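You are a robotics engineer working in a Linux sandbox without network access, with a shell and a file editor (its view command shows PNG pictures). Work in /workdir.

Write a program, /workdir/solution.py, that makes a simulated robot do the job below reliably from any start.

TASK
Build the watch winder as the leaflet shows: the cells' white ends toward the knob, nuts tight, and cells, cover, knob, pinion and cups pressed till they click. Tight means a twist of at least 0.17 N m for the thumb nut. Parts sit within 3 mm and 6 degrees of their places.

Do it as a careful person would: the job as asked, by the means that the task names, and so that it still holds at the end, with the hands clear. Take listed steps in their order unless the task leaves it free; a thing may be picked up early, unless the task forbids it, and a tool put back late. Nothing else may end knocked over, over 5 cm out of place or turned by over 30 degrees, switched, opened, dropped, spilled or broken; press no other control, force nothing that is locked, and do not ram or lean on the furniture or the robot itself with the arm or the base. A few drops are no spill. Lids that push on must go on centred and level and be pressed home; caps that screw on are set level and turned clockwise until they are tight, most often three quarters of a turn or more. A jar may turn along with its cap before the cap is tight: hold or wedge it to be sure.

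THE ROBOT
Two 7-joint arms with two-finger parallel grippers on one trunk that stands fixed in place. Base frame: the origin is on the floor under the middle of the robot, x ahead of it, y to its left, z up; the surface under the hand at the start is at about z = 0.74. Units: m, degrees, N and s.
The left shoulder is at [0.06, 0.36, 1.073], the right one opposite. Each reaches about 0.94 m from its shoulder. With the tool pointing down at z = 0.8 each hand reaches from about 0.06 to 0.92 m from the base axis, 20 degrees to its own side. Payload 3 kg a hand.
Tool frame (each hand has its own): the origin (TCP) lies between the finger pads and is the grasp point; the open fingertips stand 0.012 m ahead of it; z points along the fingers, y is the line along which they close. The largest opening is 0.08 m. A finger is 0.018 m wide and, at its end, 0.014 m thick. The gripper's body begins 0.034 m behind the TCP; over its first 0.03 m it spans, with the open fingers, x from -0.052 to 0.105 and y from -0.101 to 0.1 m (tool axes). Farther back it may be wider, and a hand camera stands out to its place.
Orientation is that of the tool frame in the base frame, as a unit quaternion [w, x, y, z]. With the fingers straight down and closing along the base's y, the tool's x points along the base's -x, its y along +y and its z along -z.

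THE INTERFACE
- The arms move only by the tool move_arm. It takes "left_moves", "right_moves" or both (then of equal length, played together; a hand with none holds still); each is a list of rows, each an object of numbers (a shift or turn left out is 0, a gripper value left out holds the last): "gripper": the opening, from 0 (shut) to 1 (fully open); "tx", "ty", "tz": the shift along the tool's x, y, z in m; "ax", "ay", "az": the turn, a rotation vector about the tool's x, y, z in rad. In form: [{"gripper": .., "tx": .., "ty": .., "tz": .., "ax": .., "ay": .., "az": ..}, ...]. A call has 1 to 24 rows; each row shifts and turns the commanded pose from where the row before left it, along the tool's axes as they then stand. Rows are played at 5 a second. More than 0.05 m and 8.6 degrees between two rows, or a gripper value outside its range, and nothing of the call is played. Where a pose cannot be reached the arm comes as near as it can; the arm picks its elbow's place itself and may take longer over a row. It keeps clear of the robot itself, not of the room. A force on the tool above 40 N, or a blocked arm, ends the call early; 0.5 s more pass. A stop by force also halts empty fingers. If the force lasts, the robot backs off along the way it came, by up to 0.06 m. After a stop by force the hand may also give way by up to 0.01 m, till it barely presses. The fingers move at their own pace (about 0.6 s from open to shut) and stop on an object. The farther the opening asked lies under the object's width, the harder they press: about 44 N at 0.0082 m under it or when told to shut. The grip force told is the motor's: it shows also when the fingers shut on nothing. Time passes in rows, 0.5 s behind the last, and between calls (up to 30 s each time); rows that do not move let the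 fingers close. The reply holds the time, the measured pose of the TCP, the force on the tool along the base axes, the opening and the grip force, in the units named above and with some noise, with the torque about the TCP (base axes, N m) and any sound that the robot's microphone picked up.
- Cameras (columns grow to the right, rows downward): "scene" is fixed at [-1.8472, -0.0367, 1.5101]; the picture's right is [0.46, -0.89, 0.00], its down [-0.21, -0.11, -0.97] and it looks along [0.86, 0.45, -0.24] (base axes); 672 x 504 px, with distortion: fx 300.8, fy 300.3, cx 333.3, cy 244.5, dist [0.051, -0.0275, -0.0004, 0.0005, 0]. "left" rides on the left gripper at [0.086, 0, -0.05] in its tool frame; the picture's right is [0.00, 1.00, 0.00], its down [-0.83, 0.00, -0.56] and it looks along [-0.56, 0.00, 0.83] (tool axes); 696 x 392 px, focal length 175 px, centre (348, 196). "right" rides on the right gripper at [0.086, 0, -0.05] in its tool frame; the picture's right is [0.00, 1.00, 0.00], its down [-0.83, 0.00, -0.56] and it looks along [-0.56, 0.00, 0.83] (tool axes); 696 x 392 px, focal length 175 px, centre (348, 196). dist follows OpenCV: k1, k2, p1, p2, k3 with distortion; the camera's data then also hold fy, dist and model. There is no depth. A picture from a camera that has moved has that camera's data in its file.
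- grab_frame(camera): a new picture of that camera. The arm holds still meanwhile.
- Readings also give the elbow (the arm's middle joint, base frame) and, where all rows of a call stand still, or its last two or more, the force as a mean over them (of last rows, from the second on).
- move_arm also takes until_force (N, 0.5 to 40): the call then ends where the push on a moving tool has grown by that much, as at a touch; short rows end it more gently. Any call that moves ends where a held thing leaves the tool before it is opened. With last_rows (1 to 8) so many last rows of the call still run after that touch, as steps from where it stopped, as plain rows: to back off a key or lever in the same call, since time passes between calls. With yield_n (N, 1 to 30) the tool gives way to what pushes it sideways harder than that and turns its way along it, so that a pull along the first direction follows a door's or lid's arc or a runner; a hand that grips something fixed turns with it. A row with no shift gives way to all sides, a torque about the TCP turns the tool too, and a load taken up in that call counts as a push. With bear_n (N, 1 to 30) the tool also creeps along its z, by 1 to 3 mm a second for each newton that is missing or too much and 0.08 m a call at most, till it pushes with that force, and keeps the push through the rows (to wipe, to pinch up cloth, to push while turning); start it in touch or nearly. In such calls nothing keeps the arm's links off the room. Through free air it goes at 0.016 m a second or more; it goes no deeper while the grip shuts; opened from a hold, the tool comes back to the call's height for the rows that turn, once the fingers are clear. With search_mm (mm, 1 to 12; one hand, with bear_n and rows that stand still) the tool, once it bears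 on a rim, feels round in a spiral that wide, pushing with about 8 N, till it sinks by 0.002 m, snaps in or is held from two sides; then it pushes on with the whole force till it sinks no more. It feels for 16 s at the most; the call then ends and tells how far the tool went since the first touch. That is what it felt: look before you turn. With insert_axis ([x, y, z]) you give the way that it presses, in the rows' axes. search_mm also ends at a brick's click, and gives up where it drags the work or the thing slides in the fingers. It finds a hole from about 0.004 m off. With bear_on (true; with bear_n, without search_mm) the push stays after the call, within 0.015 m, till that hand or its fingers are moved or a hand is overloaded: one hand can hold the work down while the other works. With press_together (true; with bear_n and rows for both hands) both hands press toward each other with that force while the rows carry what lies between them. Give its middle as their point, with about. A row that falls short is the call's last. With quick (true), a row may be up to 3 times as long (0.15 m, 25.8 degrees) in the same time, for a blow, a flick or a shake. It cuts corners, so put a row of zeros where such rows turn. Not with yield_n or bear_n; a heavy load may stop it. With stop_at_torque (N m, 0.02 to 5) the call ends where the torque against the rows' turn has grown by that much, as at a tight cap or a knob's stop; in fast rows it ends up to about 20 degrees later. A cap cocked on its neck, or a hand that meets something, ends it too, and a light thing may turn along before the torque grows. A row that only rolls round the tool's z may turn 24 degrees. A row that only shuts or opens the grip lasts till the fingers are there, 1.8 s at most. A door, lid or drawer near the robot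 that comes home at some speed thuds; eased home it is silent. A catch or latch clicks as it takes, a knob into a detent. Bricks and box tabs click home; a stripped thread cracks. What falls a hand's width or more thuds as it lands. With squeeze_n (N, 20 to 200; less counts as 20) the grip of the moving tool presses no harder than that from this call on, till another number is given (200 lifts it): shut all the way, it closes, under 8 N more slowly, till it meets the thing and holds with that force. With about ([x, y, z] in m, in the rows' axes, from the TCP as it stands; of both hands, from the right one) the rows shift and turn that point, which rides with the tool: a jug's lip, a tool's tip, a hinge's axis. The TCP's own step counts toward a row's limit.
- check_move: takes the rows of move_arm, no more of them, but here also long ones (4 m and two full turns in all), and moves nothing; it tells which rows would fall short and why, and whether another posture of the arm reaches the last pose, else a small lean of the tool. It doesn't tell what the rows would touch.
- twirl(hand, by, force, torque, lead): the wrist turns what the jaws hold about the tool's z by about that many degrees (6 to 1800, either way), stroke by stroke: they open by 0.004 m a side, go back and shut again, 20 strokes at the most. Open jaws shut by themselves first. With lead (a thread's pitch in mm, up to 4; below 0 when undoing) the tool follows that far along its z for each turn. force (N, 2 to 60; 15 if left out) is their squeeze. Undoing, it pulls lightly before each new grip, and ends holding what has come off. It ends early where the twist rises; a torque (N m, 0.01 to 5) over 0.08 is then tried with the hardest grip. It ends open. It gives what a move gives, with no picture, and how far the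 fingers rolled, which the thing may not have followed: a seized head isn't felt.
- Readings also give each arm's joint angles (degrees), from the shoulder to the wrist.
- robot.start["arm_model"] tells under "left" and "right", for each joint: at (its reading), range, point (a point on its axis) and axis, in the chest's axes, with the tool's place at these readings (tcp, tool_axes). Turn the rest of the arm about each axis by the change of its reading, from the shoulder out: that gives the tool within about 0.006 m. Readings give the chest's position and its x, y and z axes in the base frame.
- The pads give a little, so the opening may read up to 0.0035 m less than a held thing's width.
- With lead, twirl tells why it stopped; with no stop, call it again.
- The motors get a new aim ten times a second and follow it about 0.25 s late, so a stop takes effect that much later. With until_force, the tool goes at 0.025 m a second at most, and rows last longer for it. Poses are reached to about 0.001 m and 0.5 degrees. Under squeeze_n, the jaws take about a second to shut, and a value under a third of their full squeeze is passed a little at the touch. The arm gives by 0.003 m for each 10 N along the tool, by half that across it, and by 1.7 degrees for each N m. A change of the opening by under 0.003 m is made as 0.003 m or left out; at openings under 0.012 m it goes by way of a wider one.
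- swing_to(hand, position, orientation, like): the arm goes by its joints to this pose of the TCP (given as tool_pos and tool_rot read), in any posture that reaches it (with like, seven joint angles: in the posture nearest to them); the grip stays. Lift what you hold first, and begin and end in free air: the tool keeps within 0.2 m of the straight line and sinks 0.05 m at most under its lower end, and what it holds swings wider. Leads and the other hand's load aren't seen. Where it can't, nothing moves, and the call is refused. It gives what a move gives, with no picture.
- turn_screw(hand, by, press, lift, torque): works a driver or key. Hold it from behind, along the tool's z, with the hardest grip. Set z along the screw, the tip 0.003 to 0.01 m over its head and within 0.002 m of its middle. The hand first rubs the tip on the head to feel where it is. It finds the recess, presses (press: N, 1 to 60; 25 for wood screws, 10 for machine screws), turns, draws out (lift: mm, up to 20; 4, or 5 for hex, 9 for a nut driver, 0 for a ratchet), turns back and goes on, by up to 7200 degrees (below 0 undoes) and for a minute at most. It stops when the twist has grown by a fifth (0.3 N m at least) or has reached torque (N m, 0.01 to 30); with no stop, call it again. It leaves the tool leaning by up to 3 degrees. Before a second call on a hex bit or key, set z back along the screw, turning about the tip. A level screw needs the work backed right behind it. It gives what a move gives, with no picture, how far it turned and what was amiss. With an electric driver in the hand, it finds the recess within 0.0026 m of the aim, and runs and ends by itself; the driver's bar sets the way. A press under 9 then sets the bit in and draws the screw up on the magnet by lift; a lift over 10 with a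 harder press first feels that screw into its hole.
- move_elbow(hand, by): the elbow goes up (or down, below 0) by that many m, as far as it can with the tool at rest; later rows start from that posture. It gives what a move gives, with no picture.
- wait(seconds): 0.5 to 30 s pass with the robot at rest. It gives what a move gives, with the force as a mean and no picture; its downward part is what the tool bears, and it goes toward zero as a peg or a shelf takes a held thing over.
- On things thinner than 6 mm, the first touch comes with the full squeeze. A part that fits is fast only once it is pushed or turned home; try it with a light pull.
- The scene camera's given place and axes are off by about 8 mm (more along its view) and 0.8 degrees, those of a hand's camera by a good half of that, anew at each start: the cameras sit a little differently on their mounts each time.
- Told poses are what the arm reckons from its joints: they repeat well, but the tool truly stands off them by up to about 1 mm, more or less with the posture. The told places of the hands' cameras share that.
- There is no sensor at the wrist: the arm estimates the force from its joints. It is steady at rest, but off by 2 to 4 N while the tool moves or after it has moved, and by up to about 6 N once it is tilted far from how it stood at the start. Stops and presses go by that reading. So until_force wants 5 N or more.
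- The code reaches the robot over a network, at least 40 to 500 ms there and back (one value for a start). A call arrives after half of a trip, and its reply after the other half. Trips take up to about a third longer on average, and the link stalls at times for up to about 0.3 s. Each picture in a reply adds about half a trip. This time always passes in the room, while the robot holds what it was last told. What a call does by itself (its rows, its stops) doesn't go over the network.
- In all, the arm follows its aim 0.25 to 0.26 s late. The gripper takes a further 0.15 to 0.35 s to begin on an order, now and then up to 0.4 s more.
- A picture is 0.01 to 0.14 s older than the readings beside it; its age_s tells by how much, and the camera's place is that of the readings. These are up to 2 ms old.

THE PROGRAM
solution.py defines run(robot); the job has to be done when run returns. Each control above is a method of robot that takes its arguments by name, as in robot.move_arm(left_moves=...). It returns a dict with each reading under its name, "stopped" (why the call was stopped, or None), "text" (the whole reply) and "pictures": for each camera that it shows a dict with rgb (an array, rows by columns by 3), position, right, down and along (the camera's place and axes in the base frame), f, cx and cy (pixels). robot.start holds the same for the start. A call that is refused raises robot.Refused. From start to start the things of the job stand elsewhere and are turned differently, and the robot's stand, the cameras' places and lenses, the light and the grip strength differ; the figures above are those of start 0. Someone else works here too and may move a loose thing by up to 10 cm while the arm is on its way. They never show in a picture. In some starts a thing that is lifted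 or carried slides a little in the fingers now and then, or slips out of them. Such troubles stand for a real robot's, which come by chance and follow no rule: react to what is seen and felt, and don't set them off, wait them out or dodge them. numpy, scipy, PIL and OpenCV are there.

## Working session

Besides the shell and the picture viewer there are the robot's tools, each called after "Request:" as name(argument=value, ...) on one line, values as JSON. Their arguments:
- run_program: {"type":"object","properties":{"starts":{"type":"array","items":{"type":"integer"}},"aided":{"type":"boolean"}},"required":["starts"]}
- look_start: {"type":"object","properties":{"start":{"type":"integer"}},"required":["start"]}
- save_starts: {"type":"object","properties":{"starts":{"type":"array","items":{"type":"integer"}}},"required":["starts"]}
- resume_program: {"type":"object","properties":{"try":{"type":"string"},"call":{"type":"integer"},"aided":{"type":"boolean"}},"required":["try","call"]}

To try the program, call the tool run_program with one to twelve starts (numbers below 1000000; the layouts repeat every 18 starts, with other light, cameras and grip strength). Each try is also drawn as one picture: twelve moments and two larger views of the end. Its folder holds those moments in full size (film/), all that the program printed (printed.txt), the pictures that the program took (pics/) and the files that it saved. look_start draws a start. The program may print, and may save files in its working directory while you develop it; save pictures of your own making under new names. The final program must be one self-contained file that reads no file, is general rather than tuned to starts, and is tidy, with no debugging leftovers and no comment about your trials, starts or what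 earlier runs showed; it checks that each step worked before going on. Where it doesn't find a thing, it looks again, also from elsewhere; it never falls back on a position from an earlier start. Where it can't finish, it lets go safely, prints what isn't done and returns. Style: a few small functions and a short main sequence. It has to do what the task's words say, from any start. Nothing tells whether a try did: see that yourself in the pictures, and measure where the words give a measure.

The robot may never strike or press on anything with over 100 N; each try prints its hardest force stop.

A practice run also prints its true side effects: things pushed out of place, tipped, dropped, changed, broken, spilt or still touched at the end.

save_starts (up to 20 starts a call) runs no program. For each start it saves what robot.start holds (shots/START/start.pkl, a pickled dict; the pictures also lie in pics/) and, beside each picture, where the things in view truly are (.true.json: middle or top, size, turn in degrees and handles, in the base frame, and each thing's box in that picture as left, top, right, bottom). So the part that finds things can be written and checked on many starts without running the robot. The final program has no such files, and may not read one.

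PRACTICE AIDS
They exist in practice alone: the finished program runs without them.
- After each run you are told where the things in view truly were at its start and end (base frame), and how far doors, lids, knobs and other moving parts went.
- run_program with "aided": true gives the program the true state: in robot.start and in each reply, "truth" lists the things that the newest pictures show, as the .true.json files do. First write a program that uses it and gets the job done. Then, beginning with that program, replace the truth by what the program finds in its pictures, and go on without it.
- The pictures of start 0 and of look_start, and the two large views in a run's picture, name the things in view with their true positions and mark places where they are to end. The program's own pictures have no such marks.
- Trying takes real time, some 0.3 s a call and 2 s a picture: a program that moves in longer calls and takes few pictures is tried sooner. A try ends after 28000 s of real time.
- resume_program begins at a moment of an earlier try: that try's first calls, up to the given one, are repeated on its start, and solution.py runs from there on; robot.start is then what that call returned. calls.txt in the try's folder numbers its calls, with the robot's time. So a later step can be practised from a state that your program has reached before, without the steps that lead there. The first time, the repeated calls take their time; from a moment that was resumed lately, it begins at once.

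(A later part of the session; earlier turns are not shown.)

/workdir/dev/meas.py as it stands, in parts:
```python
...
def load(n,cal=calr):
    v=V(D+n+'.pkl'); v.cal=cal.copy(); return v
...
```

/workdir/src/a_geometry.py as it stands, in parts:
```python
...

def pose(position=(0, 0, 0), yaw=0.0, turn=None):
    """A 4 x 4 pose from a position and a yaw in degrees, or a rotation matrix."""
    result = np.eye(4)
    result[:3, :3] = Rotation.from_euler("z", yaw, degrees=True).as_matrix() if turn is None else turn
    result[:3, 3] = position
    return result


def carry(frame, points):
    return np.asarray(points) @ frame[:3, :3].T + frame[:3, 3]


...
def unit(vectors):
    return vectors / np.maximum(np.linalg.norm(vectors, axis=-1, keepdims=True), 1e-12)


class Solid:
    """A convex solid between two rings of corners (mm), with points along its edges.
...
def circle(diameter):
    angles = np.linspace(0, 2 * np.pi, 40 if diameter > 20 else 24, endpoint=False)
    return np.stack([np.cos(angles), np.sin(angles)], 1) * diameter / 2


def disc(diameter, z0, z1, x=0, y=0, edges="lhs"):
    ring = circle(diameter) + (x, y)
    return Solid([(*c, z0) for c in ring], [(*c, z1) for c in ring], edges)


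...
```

Request:
run_program(starts=[7,10,11,13,14,17], aided=true)

```text
start 7: the program ran to its end; ended at 72 s after 42 calls; force stops 0; side effects: none; picture: runs/007_start7/film.png
truly, at the start (base frame, m): winder base middle [0.784, 0.02, 0.775], turned -17.0 degrees; motor middle [0.726, 0.281, 0.759], turned -29.0 degrees; small gear middle [0.546, 0.116, 0.747], turned -156.0 degrees; large gear middle [0.552, 0.262, 0.756], turned 46.0 degrees; spacer middle [0.68, 0.276, 0.754], turned 95.0 degrees; small gear middle [0.624, 0.253, 0.747], turned 15.0 degrees; large gear middle [0.703, 0.155, 0.756], turned 44.0 degrees; spacer middle [0.728, 0.22, 0.754], turned -11.0 degrees; brass bridge middle [0.614, -0.073, 0.757], turned -89.0 degrees; gold watch middle [0.711, -0.188, 0.758], turned 140.0 degrees; silver watch middle [0.693, -0.324, 0.758], turned -39.0 degrees; cell middle [0.895, 0.394, 0.747], turned 177.0 degrees; cell middle [0.542, 0.049, 0.747], turned 171.0 degrees; cell cover middle [0.598, 0.397, 0.75], turned -81.0 degrees; red pinion middle [0.527, 0.201, 0.747], turned -79.0 degrees; thumb nut middle [0.565, -0.511, 0.747], turned -157.0 degrees
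truly, at the end (base frame, m): winder base middle [0.784, 0.02, 0.775], turned -17.0 degrees; motor middle [0.726, 0.281, 0.759], turned -29.0 degrees; small gear middle [0.546, 0.116, 0.747], turned -156.0 degrees; large gear middle [0.552, 0.262, 0.756], turned 46.0 degrees; spacer middle [0.68, 0.276, 0.754], turned 95.0 degrees; small gear middle [0.624, 0.253, 0.747], turned 15.0 degrees; large gear middle [0.703, 0.155, 0.756], turned 44.0 degrees; spacer middle [0.728, 0.22, 0.754], turned -11.0 degrees; brass bridge middle [0.614, -0.073, 0.757], turned -89.0 degrees; gold watch middle [0.711, -0.188, 0.758], turned 140.0 degrees; silver watch middle [0.693, -0.324, 0.758], turned -39.0 degrees; cell middle [0.895, 0.394, 0.747], turned 177.0 degrees; cell middle [0.542, 0.049, 0.747], turned 171.0 degrees; cell cover middle [0.598, 0.397, 0.75], turned -81.0 degrees; red pinion middle [0.527, 0.201, 0.747], turned -79.0 degrees; thumb nut middle [0.565, -0.511, 0.747], turned -157.0 degrees

start 10: the program ran to its end; ended at 78 s after 42 calls; force stops 0; side effects: none; picture: runs/007_start10/film.png
truly, at the start (base frame, m): winder base middle [0.525, -0.13, 0.775], turned -90.0 degrees; motor middle [0.44, 0.158, 0.759], turned -88.0 degrees; small gear middle [0.679, 0.022, 0.747], turned 136.0 degrees; large gear middle [0.359, 0.24, 0.756], turned -139.0 degrees; spacer middle [0.329, 0.324, 0.754], turned 169.0 degrees; small gear middle [0.436, 0.236, 0.747], turned 153.0 degrees; large gear middle [0.563, 0.089, 0.756], turned 127.0 degrees; spacer middle [0.687, -0.106, 0.754], turned 174.0 degrees; brass bridge middle [0.357, -0.199, 0.757], turned -102.0 degrees; gold watch middle [0.544, -0.446, 0.758], turned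 170.0 degrees; silver watch middle [0.548, -0.311, 0.758], turned -26.0 degrees; cell middle [0.519, 0.236, 0.747], turned -172.0 degrees; cell middle [0.486, 0.074, 0.747], turned 102.0 degrees; cell cover middle [0.632, 0.282, 0.75], turned 18.0 degrees; red pinion middle [0.413, 0.003, 0.747], turned -63.0 degrees; thumb nut middle [0.433, -0.099, 0.747], turned 167.0 degrees
truly, at the end (base frame, m): winder base middle [0.525, -0.13, 0.775], turned -90.0 degrees; motor middle [0.44, 0.158, 0.759], turned -88.0 degrees; small gear middle [0.679, 0.022, 0.747], turned 136.0 degrees; large gear middle [0.563, 0.089, 0.756], turned 127.0 degrees; spacer middle [0.687, -0.106, 0.754], turned 174.0 degrees; brass bridge middle [0.357, -0.199, 0.757], turned -102.0 degrees; gold watch middle [0.544, -0.446, 0.758], turned 170.0 degrees; silver watch middle [0.548, -0.311, 0.758], turned -26.0 degrees; cell middle [0.519, 0.236, 0.747], turned -172.0 degrees; cell middle [0.486, 0.074, 0.747], turned 102.0 degrees; cell cover middle [0.632, 0.282, 0.75], turned 18.0 degrees; red pinion middle [0.413, 0.003, 0.747], turned -63.0 degrees; thumb nut middle [0.433, -0.099, 0.747], turned 167.0 degrees; watch cup middle [0.664, -0.381, 0.754], turned 113.0 degrees; thumb nut middle [0.461, -0.345, 0.747], turned -149.0 degrees; watch cup middle [0.701, -0.184, 0.754], turned -96.0 degrees

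start 11: the program ran to its end; ended at 68 s after 42 calls; force stops 0; side effects: none; picture: runs/007_start11/film.png
truly, at the start (base frame, m): winder base middle [0.632, -0.061, 0.775], turned -83.0 degrees; motor middle [0.694, 0.097, 0.759], turned -108.0 degrees; small gear middle [0.505, 0.017, 0.747], turned -132.0 degrees; large gear middle [0.372, 0.189, 0.756], turned 99.0 degrees; spacer middle [0.511, 0.337, 0.754], turned -23.0 degrees; small gear middle [0.533, 0.179, 0.747], turned 24.0 degrees; large gear middle [0.469, 0.281, 0.756], turned 98.0 degrees; spacer middle [0.399, 0.262, 0.754], turned 174.0 degrees; brass bridge middle [0.416, -0.102, 0.757], turned -68.0 degrees; gold watch middle [0.523, -0.372, 0.758], turned -49.0 degrees; silver watch middle [0.632, -0.337, 0.758], turned -143.0 degrees; cell middle [0.685, 0.159, 0.747], turned -4.0 degrees; cell middle [0.531, -0.121, 0.747], turned 73.0 degrees; cell cover middle [0.635, 0.34, 0.75], turned 65.0 degrees; red pinion middle [0.583, 0.166, 0.747], turned 126.0 degrees; thumb nut middle [0.377, -0.544, 0.747], turned -171.0 degrees
truly, at the end (base frame, m): winder base middle [0.632, -0.061, 0.775], turned -83.0 degrees; motor middle [0.694, 0.097, 0.759], turned -108.0 degrees; small gear middle [0.505, 0.017, 0.747], turned -132.0 degrees; small gear middle [0.533, 0.179, 0.747], turned 24.0 degrees; large gear middle [0.469, 0.281, 0.756], turned 98.0 degrees; brass bridge middle [0.416, -0.102, 0.757], turned -68.0 degrees; gold watch middle [0.523, -0.372, 0.758], turned -49.0 degrees; silver watch middle [0.632, -0.337, 0.758], turned -143.0 degrees; cell middle [0.685, 0.159, 0.747], turned -4.0 degrees; cell middle [0.531, -0.121, 0.747], turned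 73.0 degrees; cell cover middle [0.635, 0.34, 0.75], turned 65.0 degrees; red pinion middle [0.583, 0.166, 0.747], turned 126.0 degrees; thumb nut middle [0.377, -0.544, 0.747], turned -171.0 degrees; watch cup middle [0.691, -0.239, 0.754], turned 3.0 degrees; thumb nut middle [0.405, -0.279, 0.747], turned 121.0 degrees; watch cup middle [0.694, -0.503, 0.754], turned -144.0 degrees

start 13: the program ran to its end; ended at 83 s after 42 calls; force stops 0; side effects: none; picture: runs/007_start13/film.png
truly, at the start (base frame, m): winder base middle [0.761, 0.02, 0.775], turned -33.0 degrees; motor middle [0.822, -0.131, 0.759], turned 77.0 degrees; small gear middle [0.737, 0.351, 0.747], turned -116.0 degrees; large gear middle [0.765, 0.25, 0.756], turned -41.0 degrees; spacer middle [0.807, 0.173, 0.754], turned 85.0 degrees; small gear middle [0.67, 0.432, 0.747], turned 112.0 degrees; large gear middle [0.885, 0.385, 0.756], turned -111.0 degrees; spacer middle [0.856, 0.224, 0.754], turned 45.0 degrees; brass bridge middle [0.585, -0.019, 0.757], turned -88.0 degrees; gold watch middle [0.786, -0.282, 0.758], turned 130.0 degrees; silver watch middle [0.892, -0.198, 0.758], turned 99.0 degrees; cell middle [0.549, 0.329, 0.747], turned -70.0 degrees; cell middle [0.677, 0.233, 0.747], turned -121.0 degrees; cell cover middle [0.789, 0.496, 0.75], turned 27.0 degrees; red pinion middle [0.529, 0.211, 0.747], turned 158.0 degrees; thumb nut middle [0.615, -0.157, 0.747], turned -73.0 degrees
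truly, at the end (base frame, m): winder base middle [0.761, 0.02, 0.775], turned -33.0 degrees; motor middle [0.822, -0.131, 0.759], turned 77.0 degrees; small gear middle [0.737, 0.351, 0.747], turned -116.0 degrees; large gear middle [0.765, 0.25, 0.756], turned -41.0 degrees; spacer middle [0.807, 0.173, 0.754], turned 85.0 degrees; small gear middle [0.67, 0.432, 0.747], turned 112.0 degrees; large gear middle [0.885, 0.385, 0.756], turned -111.0 degrees; spacer middle [0.856, 0.224, 0.754], turned 45.0 degrees; brass bridge middle [0.585, -0.019, 0.757], turned -88.0 degrees; gold watch middle [0.786, -0.282, 0.758], turned 130.0 degrees; silver watch middle [0.892, -0.198, 0.758], turned 99.0 degrees; cell middle [0.549, 0.329, 0.747], turned -70.0 degrees; cell middle [0.677, 0.233, 0.747], turned -121.0 degrees; cell cover middle [0.789, 0.496, 0.75], turned 27.0 degrees; red pinion middle [0.529, 0.211, 0.747], turned 158.0 degrees; thumb nut middle [0.615, -0.157, 0.747], turned -73.0 degrees

start 14: the program ran to its end; ended at 66 s after 42 calls; force stops 0; side effects: none; picture: runs/007_start14/film.png
truly, at the start (base frame, m): winder base middle [0.71, 0.005, 0.775], turned -88.0 degrees; motor middle [0.607, 0.374, 0.759], turned 110.0 degrees; small gear middle [0.666, 0.502, 0.747], turned 20.0 degrees; large gear middle [0.83, 0.179, 0.756], turned 76.0 degrees; spacer middle [0.748, 0.285, 0.754], turned 83.0 degrees; small gear middle [0.814, 0.123, 0.747], turned -162.0 degrees; large gear middle [0.881, 0.052, 0.756], turned 146.0 degrees; spacer middle [0.578, 0.479, 0.754], turned 63.0 degrees; brass bridge middle [0.577, 0.044, 0.757], turned -101.0 degrees; gold watch middle [0.883, -0.165, 0.758], turned 174.0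 degrees; silver watch middle [0.783, -0.214, 0.758], turned -50.0 degrees; cell middle [0.894, 0.306, 0.747], turned -121.0 degrees; cell middle [0.543, 0.354, 0.747], turned 17.0 degrees; cell cover middle [0.706, 0.374, 0.75], turned 158.0 degrees; red pinion middle [0.82, 0.31, 0.747], turned 71.0 degrees; thumb nut middle [0.734, -0.319, 0.747], turned 5.0 degrees
truly, at the end (base frame, m): winder base middle [0.71, 0.005, 0.775], turned -88.0 degrees; motor middle [0.607, 0.374, 0.759], turned 110.0 degrees; small gear middle [0.666, 0.502, 0.747], turned 20.0 degrees; large gear middle [0.83, 0.179, 0.756], turned 76.0 degrees; spacer middle [0.748, 0.285, 0.754], turned 83.0 degrees; small gear middle [0.814, 0.123, 0.747], turned -162.0 degrees; large gear middle [0.881, 0.052, 0.756], turned 146.0 degrees; spacer middle [0.578, 0.479, 0.754], turned 63.0 degrees; brass bridge middle [0.577, 0.044, 0.757], turned -101.0 degrees; gold watch middle [0.883, -0.165, 0.758], turned 174.0 degrees; silver watch middle [0.783, -0.214, 0.758], turned -50.0 degrees; cell middle [0.894, 0.306, 0.747], turned -121.0 degrees; cell middle [0.543, 0.354, 0.747], turned 17.0 degrees; cell cover middle [0.706, 0.374, 0.75], turned 158.0 degrees; red pinion middle [0.82, 0.31, 0.747], turned 71.0 degrees; thumb nut middle [0.734, -0.319, 0.747], turned 5.0 degrees

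start 17: the program ran to its end; ended at 63 s after 42 calls; force stops 0; side effects: none; picture: runs/007_start17/film.png
truly, at the start (base frame, m): winder base middle [0.787, -0.193, 0.775], turned -80.0 degrees; motor middle [0.924, 0.169, 0.759], turned -122.0 degrees; small gear middle [0.622, -0.095, 0.747], turned -120.0 degrees; large gear middle [0.835, 0.107, 0.756], turned 41.0 degrees; spacer middle [0.669, 0.201, 0.754], turned -39.0 degrees; small gear middle [0.701, 0.107, 0.747], turned 66.0 degrees; large gear middle [0.577, 0.261, 0.756], turned -73.0 degrees; spacer middle [0.619, 0.184, 0.754], turned 25.0 degrees; brass bridge middle [0.53, -0.113, 0.757], turned -90.0 degrees; gold watch middle [0.553, -0.524, 0.758], turned -42.0 degrees; silver watch middle [0.785, -0.545, 0.758], turned -177.0 degrees; cell middle [0.528, 0.206, 0.747], turned 7.0 degrees; cell middle [0.708, -0.003, 0.747], turned -11.0 degrees; cell cover middle [0.744, 0.303, 0.75], turned 46.0 degrees; red pinion middle [0.493, 0.281, 0.747], turned -10.0 degrees; thumb nut middle [0.583, -0.31, 0.747], turned 170.0 degrees
truly, at the end (base frame, m): winder base middle [0.787, -0.193, 0.775], turned -80.0 degrees; motor middle [0.924, 0.169, 0.759], turned -122.0 degrees; small gear middle [0.622, -0.095, 0.747], turned -120.0 degrees; large gear middle [0.835, 0.107, 0.756], turned 41.0 degrees; spacer middle [0.669, 0.201, 0.754], turned -39.0 degrees; small gear middle [0.701, 0.107, 0.747], turned 66.0 degrees; large gear middle [0.577, 0.261, 0.756], turned -73.0 degrees; spacer middle [0.619, 0.184, 0.754], turned 25.0 degrees; brass bridge middle [0.53, -0.113, 0.757], turned -90.0 degrees; gold watch middle [0.553, -0.524, 0.758], turned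 -42.0 degrees; silver watch middle [0.785, -0.545, 0.758], turned -177.0 degrees; cell middle [0.528, 0.206, 0.747], turned 7.0 degrees; cell middle [0.708, -0.003, 0.747], turned -11.0 degrees; cell cover middle [0.744, 0.303, 0.75], turned 46.0 degrees; red pinion middle [0.493, 0.281, 0.747], turned -10.0 degrees; thumb nut middle [0.583, -0.31, 0.747], turned 170.0 degrees
```

```bash
cd /workdir/runs; python3 -c "
import cv2,numpy as np
f=lambda s,n:cv2.imread(f'{s}/v_{n}.png')[:300]
cv2.imwrite('/workdir/pics/a.png',np.vstack([np.hstack([f('007_start14','left_s1'),f('007_start14','right_s1')]),np.hstack([f('007_start17','left_s1'),f('007_start17','left_s2')]),np.hstack([f('007_start10','left_c1'),f('007_start10','right_c0')]),np.hstack([f('007_start13','left_s1'),f('007_start13','right_s1')])]))
"
```

```text
(no output)
```

View /workdir/pics/a.png

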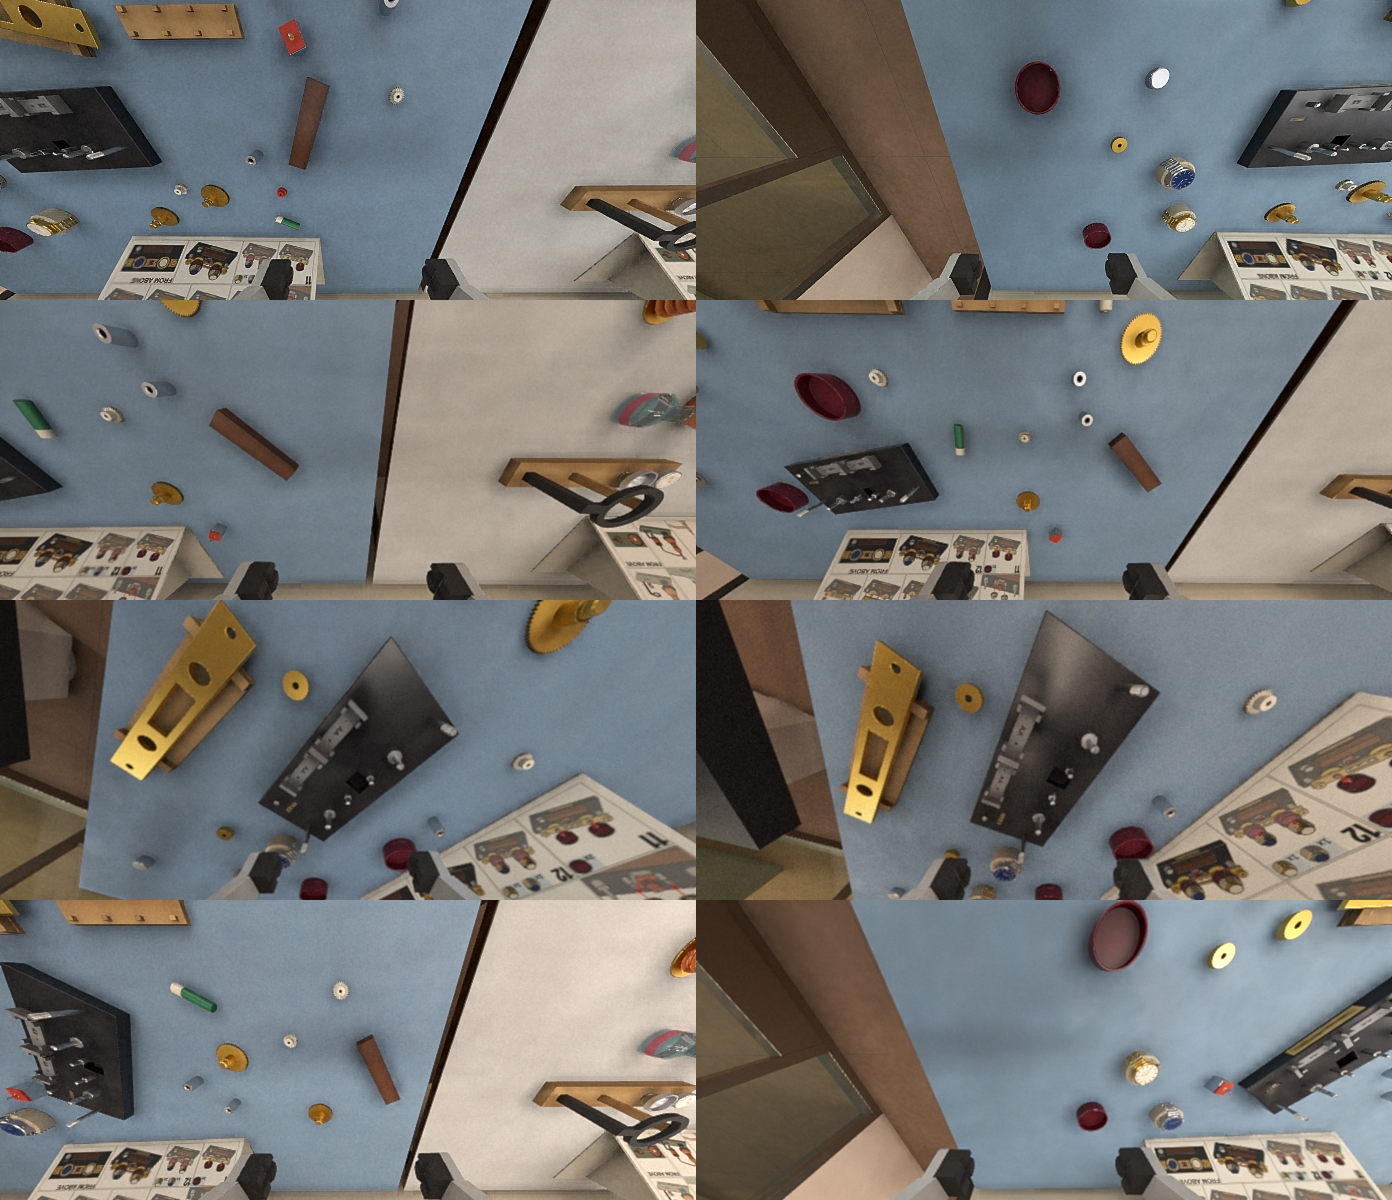

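```bash
cd /workdir/src; cat > c_edges.py <<'EOF'


# ---------------------------------------------------------------- measuring by edges

class View:
    """A picture of a hand camera, with the hand as it stood."""

    def __init__(self, picture, arm):
        axes = np.stack([picture[key] for key in ("right", "down", "along")], 1)
        self.told = pose(picture["position"], turn=Rotation.from_matrix(axes).as_matrix())
        self.lens = np.array([[picture["f"], 0, picture["cx"] - 0.5], [0, picture["f"], picture["cy"] - 0.5], [0, 0, 1]])
        self.image = picture["rgb"].astype(np.float32)
        self.arm, self.tool = arm, arm.tool
        self.hand = Thing(hand_shape(arm.opening), arm.tool)

    @property
    def camera(self):
        return self.told @ self.arm.mount

    def project(self, points):
        local = carry(np.linalg.inv(self.camera), points) @ self.lens.T
        return local[..., :2] / np.maximum(local[..., 2:], 1e-6)

    def frames(self, pixels, margin=4):
        return ((pixels > margin) & (pixels < np.array(self.image.shape[1::-1]) - 1 - margin)).all(-1)


def sample(image, pixels):
    pixels = np.clip(pixels, -9, 9999).astype(np.float32)
    return cv2.remap(image, pixels[..., 0], pixels[..., 1], cv2.INTER_LINEAR, borderMode=cv2.BORDER_REPLICATE)


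def outline(thing, view, blockers):
    """The edge points of a thing that the view shows, their pixels and the edges' normals there."""
    eye = view.camera[:3, 3]
    edges = thing.kind.edges
    sight = carry(np.linalg.inv(thing.pose), eye) - edges[:, :3]
    first, second = (sight * edges[:, 6:9]).sum(1) > 0, (sight * edges[:, 9:12]).sum(1) > 0
    edges = edges[(first ^ second) | (first & second & (edges[:, 12] > 0))]
    points, along = carry(thing.pose, edges[:, :3]), edges[:, 3:6] @ thing.pose[:3, :3].T
    seen = view.frames(view.project(points))
    for other in {thing, view.hand, *blockers}:
        seen[seen] = ~other.hides(points[seen], eye)
    pixels = view.project(points[seen])
    normals = unit(view.project(points[seen] + along[seen] * 1e-4) - pixels) @ np.array([[0, -1], [1, 0]])
    return points[seen], pixels, normals


def edge_offsets(view, pixels, normals, reach):
    """How far along each normal the picture's nearest strong edge lies, and how clear it is."""
    steps = np.arange(-reach - 1, reach + 1.01, 0.25)
    lines = pixels[:, None] + normals[:, None] * steps[:, None]
    profile = sum(sample(view.image, lines + side * normals[:, None, ::-1] * (1, -1)) for side in (-0.8, 0, 0.8)) / 3
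    slope = cv2.GaussianBlur(np.linalg.norm(profile[:, 6:] - profile[:, :-6], axis=2), (7, 1), 1.5)
    before, here, after, steps = slope[:, :-2], slope[:, 1:-1], slope[:, 2:], steps[4:-4]
    peaks = here * (here >= before) * (here > after)
    best = np.arange(len(pixels)), (peaks * np.exp(-0.5 * (steps / reach) ** 2)).argmax(1)
    shift = (before - after)[best] / np.minimum(2 * (before - 2 * here + after)[best], -1e-6)
    return steps[best[1]] + 0.25 * np.clip(shift, -1, 1), np.clip((peaks[best] - 5) / 20, 0, 1)


def twist(step):
    return pose(step[:3], turn=Rotation.from_rotvec(step[3:]).as_matrix())


def edge_equations(thing, view, blockers, reach):
    """Per edge point: its offset, its clarity and how a twist of the thing or the camera moves it."""
    points, pixels, normals = outline(thing, view, blockers)
    if len(points) == 0:
        return np.zeros((0, 14))
    local = carry(np.linalg.inv(view.camera), points)
    lean = (normals * local[:, :2]).sum(1) / local[:, 2]
    by_camera = np.column_stack([normals, -lean]) * view.lens[0, 0] / local[:, 2:]
    by_thing = by_camera @ view.camera[:3, :3].T @ thing.pose[:3, :3]
    own = carry(np.linalg.inv(thing.pose), points)
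    return np.column_stack([*edge_offsets(view, pixels, normals, reach), by_thing, np.cross(own, by_thing),
                            -by_camera, -np.cross(local, by_camera)])


def refine(things, views, play, blockers=(), reaches=(3, 2, 1.5), mount_play=(0, 0, 0, 0, 0, 0)):
    """Fits the things' poses, and on request the camera's mount, to the edges in the views.

    The plays are the expected errors in mm and degrees. Returns the share of edges that agree.
    """
    scale = np.tile(np.repeat([MM, np.pi / 180], 3), len(things) + 1) * np.concatenate([play] * len(things) + [mount_play])
    moved, agreement = np.zeros(len(scale)), 0.0
    for reach in reaches:
        blocks = [np.vstack([edge_equations(thing, view, blockers, reach) for view in views]) for thing in things]
        offsets, clarity = np.vstack(blocks)[:, :2].T
        if len(offsets) < 10:
            return 0.0
        rows = np.vstack([np.hstack([np.kron(np.eye(len(things))[i], block[:, 2:8]), block[:, 8:]])
                          for i, block in enumerate(blocks)]) * scale
        step = np.zeros(len(scale))
        for width in reach * np.array([0.6, 0.4, 0.3, 0.25, 0.25, 0.25]):
            weights = clarity / (1 + ((rows @ step - offsets) / width) ** 2)
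            step = np.linalg.solve(rows.T @ (rows * weights[:, None]) + np.eye(len(scale)), rows.T @ (weights * offsets) - moved)
        moved += step
        *shifts, mount_shift = (step * scale).reshape(-1, 6)
        for thing, shift in zip(things, shifts):
            thing.pose = thing.pose @ twist(shift)
        views[0].arm.mount = views[0].arm.mount @ twist(mount_shift)
        agreement = np.mean(clarity * (abs(rows @ step - offsets) < 0.8))
    return agreement


def slide(thing, views, spans, blockers=()):
    """Shifts a thing, within the spans along its axes (mm), to where its edges meet the most contrast."""
    grid = np.array(list(itertools.product(*[np.linspace(-s, s, 2 * int(min(s / 0.6, 12)) + 1) for s in spans]))) * MM
    total = np.zeros(len(grid))
    for view in views:
        points, _, normals = outline(thing, view, blockers)
        if len(points):
            pixels = view.project(points + (grid @ thing.pose[:3, :3].T)[:, None])
            across, along = (np.linalg.norm(sample(view.image, pixels + d) - sample(view.image, pixels - d), axis=2)
                             for d in (normals, normals[:, ::-1] * (1, -1)))
            total += np.tanh((across - along) / 30).sum(1)
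    if total.any():
        thing.pose = thing.pose @ pose(grid[total.argmax()])
EOF
cat > b_parts.py <<'EOF'


# ---------------------------------------------------------------- the parts

@dataclass(eq=False)
class Kind:
    name: str
    solids: list

    def __post_init__(self):
        self.edges = np.vstack([solid.edges for solid in self.solids])
        self.corners = np.vstack([solid.corners for solid in self.solids])
        self.radius = np.linalg.norm(self.corners[:, :2], axis=1).max()
        self.height = self.corners[:, 2].max()


@dataclass(eq=False)
class Thing:
    kind: Kind
    pose: np.ndarray

    def hides(self, points, eye):
        inverse = np.linalg.inv(self.pose)
        points, eye = carry(inverse, points), carry(inverse, eye)
        sight = unit(eye - points)
        hidden = np.zeros(len(points), bool)
        if (np.linalg.norm(np.cross(sight, eye), axis=1) < np.linalg.norm(self.kind.corners, axis=1).max()).any():
            for solid in self.kind.solids:
                hidden |= solid.hides(points, eye)
        return hidden


def hand_shape(opening):
    solids = [box(70, 210, -100, -33, edges="")]
    for side in (1, -1):
        inner = opening / MM / 2
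        rings = [[(x * wide, side * (inner + reach * (side * y + 1) / 2), z) for x, y in ((1, -1), (1, 1), (-1, 1), (-1, -1))]
                 for wide, reach, z in ((13, 32, -34), (11, 16, 14))]
        solids.append(Solid(*rings, edges=""))
    return Kind("hand", solids)


def mirrored(make):
    return [make(side) for side in (1, -1)]


BASE = Kind("base", [box(223.8, 109.9, 3, 21),
                     *mirrored(lambda s: disc(6, 21, 70, 98 * s, 20, "")),
                     *mirrored(lambda s: disc(14, 21, 35, 52 * s, 20, "")),
                     *mirrored(lambda s: disc(6, 35, 58, 52 * s, 20, "")),
                     *mirrored(lambda s: disc(6, 21, 45, 17.5 * s, 20, "")),
                     *mirrored(lambda s: box(4, 21, 21, 35, 57 * s, -38, "")),
                     box(6, 21, 21, 35, 0, -38, ""), box(110, 21, 21, 31, 0, -38, ""), disc(6, 21, 31, 86, -38, "")])
EOF
cd ../dev; cat > dl.py <<'EOF'
import glob,pickle,types,json,time,os
import numpy as np
np.set_printoptions(precision=2,suppress=True,linewidth=220)
SRC=''.join(open(f).read() for f in sorted(glob.glob('/workdir/src/*.py')))
exec(compile(SRC,'SRC','exec'),globals())
class FakeArm:
    def __init__(s,name): s.name=name; s.mount=np.eye(4)
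def mkview(pic,arm):
    arm.tool=pose(pic['tool_pos'],turn=pic['tool_R']); arm.opening=pic['grip']; v=View(pic,arm); v.pic=pic; return v
def loadset(run):
    arms={h:FakeArm(h) for h in ('left','right')}; V={}
    for f in sorted(glob.glob(f'/workdir/runs/{run}/v_*.pkl')):
        n=os.path.basename(f)[2:-4]; V[n]=mkview(pickle.load(open(f,'rb')),arms[n.split('_')[0]])
    truth={}
    for v in V.values():
        for t in v.pic['truth']: truth[(t['name'],tuple(t['centre']))]=t
    return arms,V,list(truth.values())
RUNS=[os.path.basename(p) for p in sorted(glob.glob('/workdir/runs/00[67]_*'))]
def mstr(m): return np.r_[m[:3,3]*1000,Rotation.from_matrix(m[:3,:3]).as_rotvec(degrees=True)]
def pstr(T): return np.r_[T[:3,3]*1000,Rotation.from_matrix(T[:3,:3]).as_euler('xyz',degrees=True)]
def overlay(view,things,blockers=(),sz=380,pad=6):
    P=[outline(t,view,blockers)[1] for t in things]; uv=np.vstack(P)
    if len(uv)==0: return np.zeros((sz,sz,3),np.uint8)
    c=(uv.min(0)+uv.max(0))/2; r=(uv.max(0)-uv.min(0)).max()/2+pad; k=sz/(2*r)
    M=np.array([[k,0,sz/2-k*c[0]],[0,k,sz/2-k*c[1]]])
    im=cv2.warpAffine(view.image[...,::-1].astype(np.uint8),M,(sz,sz),flags=cv2.INTER_CUBIC)
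    for q in uv@M[:,:2].T+M[:,2]: cv2.circle(im,(int(q[0]*16),int(q[1]*16)),10,(0,255,0),-1,cv2.LINE_AA,4)
    return im
def sheet(ims,n,path='/workdir/pics/a.png'):
    ims=list(ims)
    while len(ims)%n: ims.append(ims[0]*0)
    cv2.imwrite(path,np.vstack([np.hstack(ims[i:i+n]) for i in range(0,len(ims),n)]))
EOF
cat > cal2.py <<'EOF'
from dl import *
M={}
for run in RUNS:
    arms,V,truth=loadset(run)
    t=[t for t in truth if t['name']=='winder base'][0]
    for h in arms:
        t0=time.time()
        b=Thing(BASE,pose([*t['centre'][:2],0.74],t['yaw'])); vs=[V[f'{h}_c{k}'] for k in range(5)]
        a=refine([b],vs,(5,5,3,0.2,0.2,3),reaches=(10,6,3,2,1.5),mount_play=(5,5,5,1,1,1))
        ind=[]
        for v in vs:
            c=Thing(BASE,b.pose.copy()); refine([c],[v],(2,2,2,0.1,0.1,1)); ind.append(pstr(np.linalg.inv(b.pose)@c.pose)[[0,1,2,5]])
        print(run[4:],h[0],round(a,2),mstr(arms[h].mount),pstr(b.pose)-[*np.array(t['centre'][:2])*1000,740,0,0,t['yaw']],'spread',np.std(ind,0),round(time.time()-t0,1))
        M[run,h]=arms[h].mount
pickle.dump(M,open('mounts.pkl','wb'))
EOF
python3 cal2.py
```

```text
start0 l 0.88 [-0.9  -4.7  -4.67 -0.05 -0.05 -0.23] [ 0.    0.1  -1.37  0.03 -0.06 -0.4 ] spread [0.03 0.03 0.06 0.03] 0.2
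start0 r 0.84 [-0.57 -1.29 -5.41  0.11  0.23 -0.25] [-0.01  0.31  0.98  0.08  0.02 -0.29] spread [0.06 0.05 0.17 0.07] 0.1
start1 l 0.9 [-1.55 -4.56  6.97  0.52  0.01  0.  ] [ 0.9   0.09 -0.66  0.03 -0.04  0.25] spread [0.09 0.29 0.16 0.05] 0.2
start1 r 0.9 [ 3.07  2.21  2.29 -0.03  0.25 -0.03] [ 0.08 -0.47  0.59  0.13  0.01  0.13] spread [0.09 0.24 0.25 0.08] 0.2
start2 l 0.8 [-0.16 -1.02  7.64 -0.37 -0.4  -0.02] [ 0.36 -0.54 -0.08 -0.03  0.05 -0.4 ] spread [0.16 0.27 0.31 0.03] 0.1
start2 r 0.91 [-2.93  1.91  6.91  0.09  0.14  0.44] [ 0.49 -0.33  0.17  0.07  0.04 -0.52] spread [0.04 0.37 0.13 0.06] 0.1
start3 l 0.84 [-2.38  0.51  4.33 -0.33 -0.27  0.07] [ 0.01 -0.73  1.58 -0.03 -0.07 -0.07] spread [0.13 0.07 0.29 0.06] 0.1
start3 r 0.94 [ 0.38 -0.2   2.06  0.31 -0.18  0.41] [ 0.43 -0.49  0.86  0.11  0.05 -0.08] spread [0.05 0.11 0.28 0.03] 0.1
start4 l 0.88 [-0.83 -2.81 -2.54  0.12 -0.42 -0.43] [ 1.03 -0.52  0.75  0.08 -0.1  -0.16] spread [0.45 0.07 0.28 0.05] 0.2
start4 r 0.91 [-0.55  2.77 -3.04 -0.   -0.19 -0.17] [-0.   -0.25 -0.16  0.07  0.01 -0.34] spread [0.15 0.14 0.16 0.04] 0.2
start5 l 0.87 [-2.81  2.64 -1.8   0.04 -0.53  0.28] [ 0.15 -0.83 -0.22 -0.07 -0.02  0.28] spread [0.04 0.25 0.16 0.13] 0.1
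start5 r 0.88 [ 3.23  0.96 -6.15 -0.13  0.17  0.33] [ 0.48 -0.44 -0.61 -0.09  0.14  0.28] spread [0.04 0.26 0.13 0.06] 0.1
start10 l 0.85 [ 3.3  -2.78 -9.32 -0.14 -0.44  0.12] [-0.09 -0.1  -0.05 -0.13 -0.13  0.06] spread [0.13 0.11 0.13 0.09] 0.1
start10 r 0.85 [-1.   -1.94  4.5  -0.07  0.16 -0.48] [ 0.14  0.07 -0.3  -0.06  0.08 -0.14] spread [0.04 0.15 0.14 0.06] 0.1
start11 l 0.89 [-0.96 -0.   -2.45 -0.34 -0.66 -0.04] [-0.17  0.2  -0.79  0.15  0.05  0.55] spread [0.11 0.14 0.21 0.05] 0.1
start11 r 0.82 [-0.07  2.14 -8.74 -0.19 -0.11 -0.16] [-0.   -0.74 -1.5  -0.    0.04  0.55] spread [0.17 0.27 0.15 0.04] 0.1
start13 l 0.9 [-0.02  0.19  0.93  0.31  0.2   0.35] [ 0.99  0.26 -0.45  0.18 -0.09 -0.01] spread [0.13 0.04 0.18 0.04] 0.1
start13 r 0.88 [-1.38  3.34  3.77 -0.26 -0.03  0.69] [ 1.01  0.2  -0.15  0.1  -0.01  0.04] spread [0.07 0.13 0.11 0.08] 0.1
start14 l 0.91 [-5.76 -5.94 -5.76  0.19 -0.29  0.23] [0.85 0.23 0.21 0.15 0.08 0.54] spread [0.05 0.2  0.21 0.05] 0.1
start14 r 0.91 [ -0.62  -3.19 -11.28   0.23  -0.06   0.25] [-0.2   0.1   0.03  0.1   0.13  0.35] spread [0.08 0.12 0.09 0.09] 0.1
start17 l 0.63 [ 1.32  3.51  5.41  1.3  -0.32 -0.53] [ 2.78  2.81  0.04 -0.24  0.4   0.15] spread [0.91 1.44 1.66 0.26] 0.1
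start17 r 0.92 [ -0.16   0.19 -10.35  -0.1   -0.02  -0.05] [ 0.04  0.56 -0.53  0.1   0.09  0.37] spread [0.11 0.21 0.17 0.06] 0.1
start7 l 0.89 [ 1.43  3.08  8.9   0.43 -0.19  0.09] [-0.64 -0.13 -0.14  0.04 -0.07  0.34] spread [0.12 0.08 0.2  0.01] 0.1
start7 r 0.86 [-0.93  2.96 -1.1   0.21 -0.34 -0.46] [-0.39  0.15 -0.08 -0.07  0.07  0.15] spread [0.18 0.12 0.06 0.06] 0.1
```

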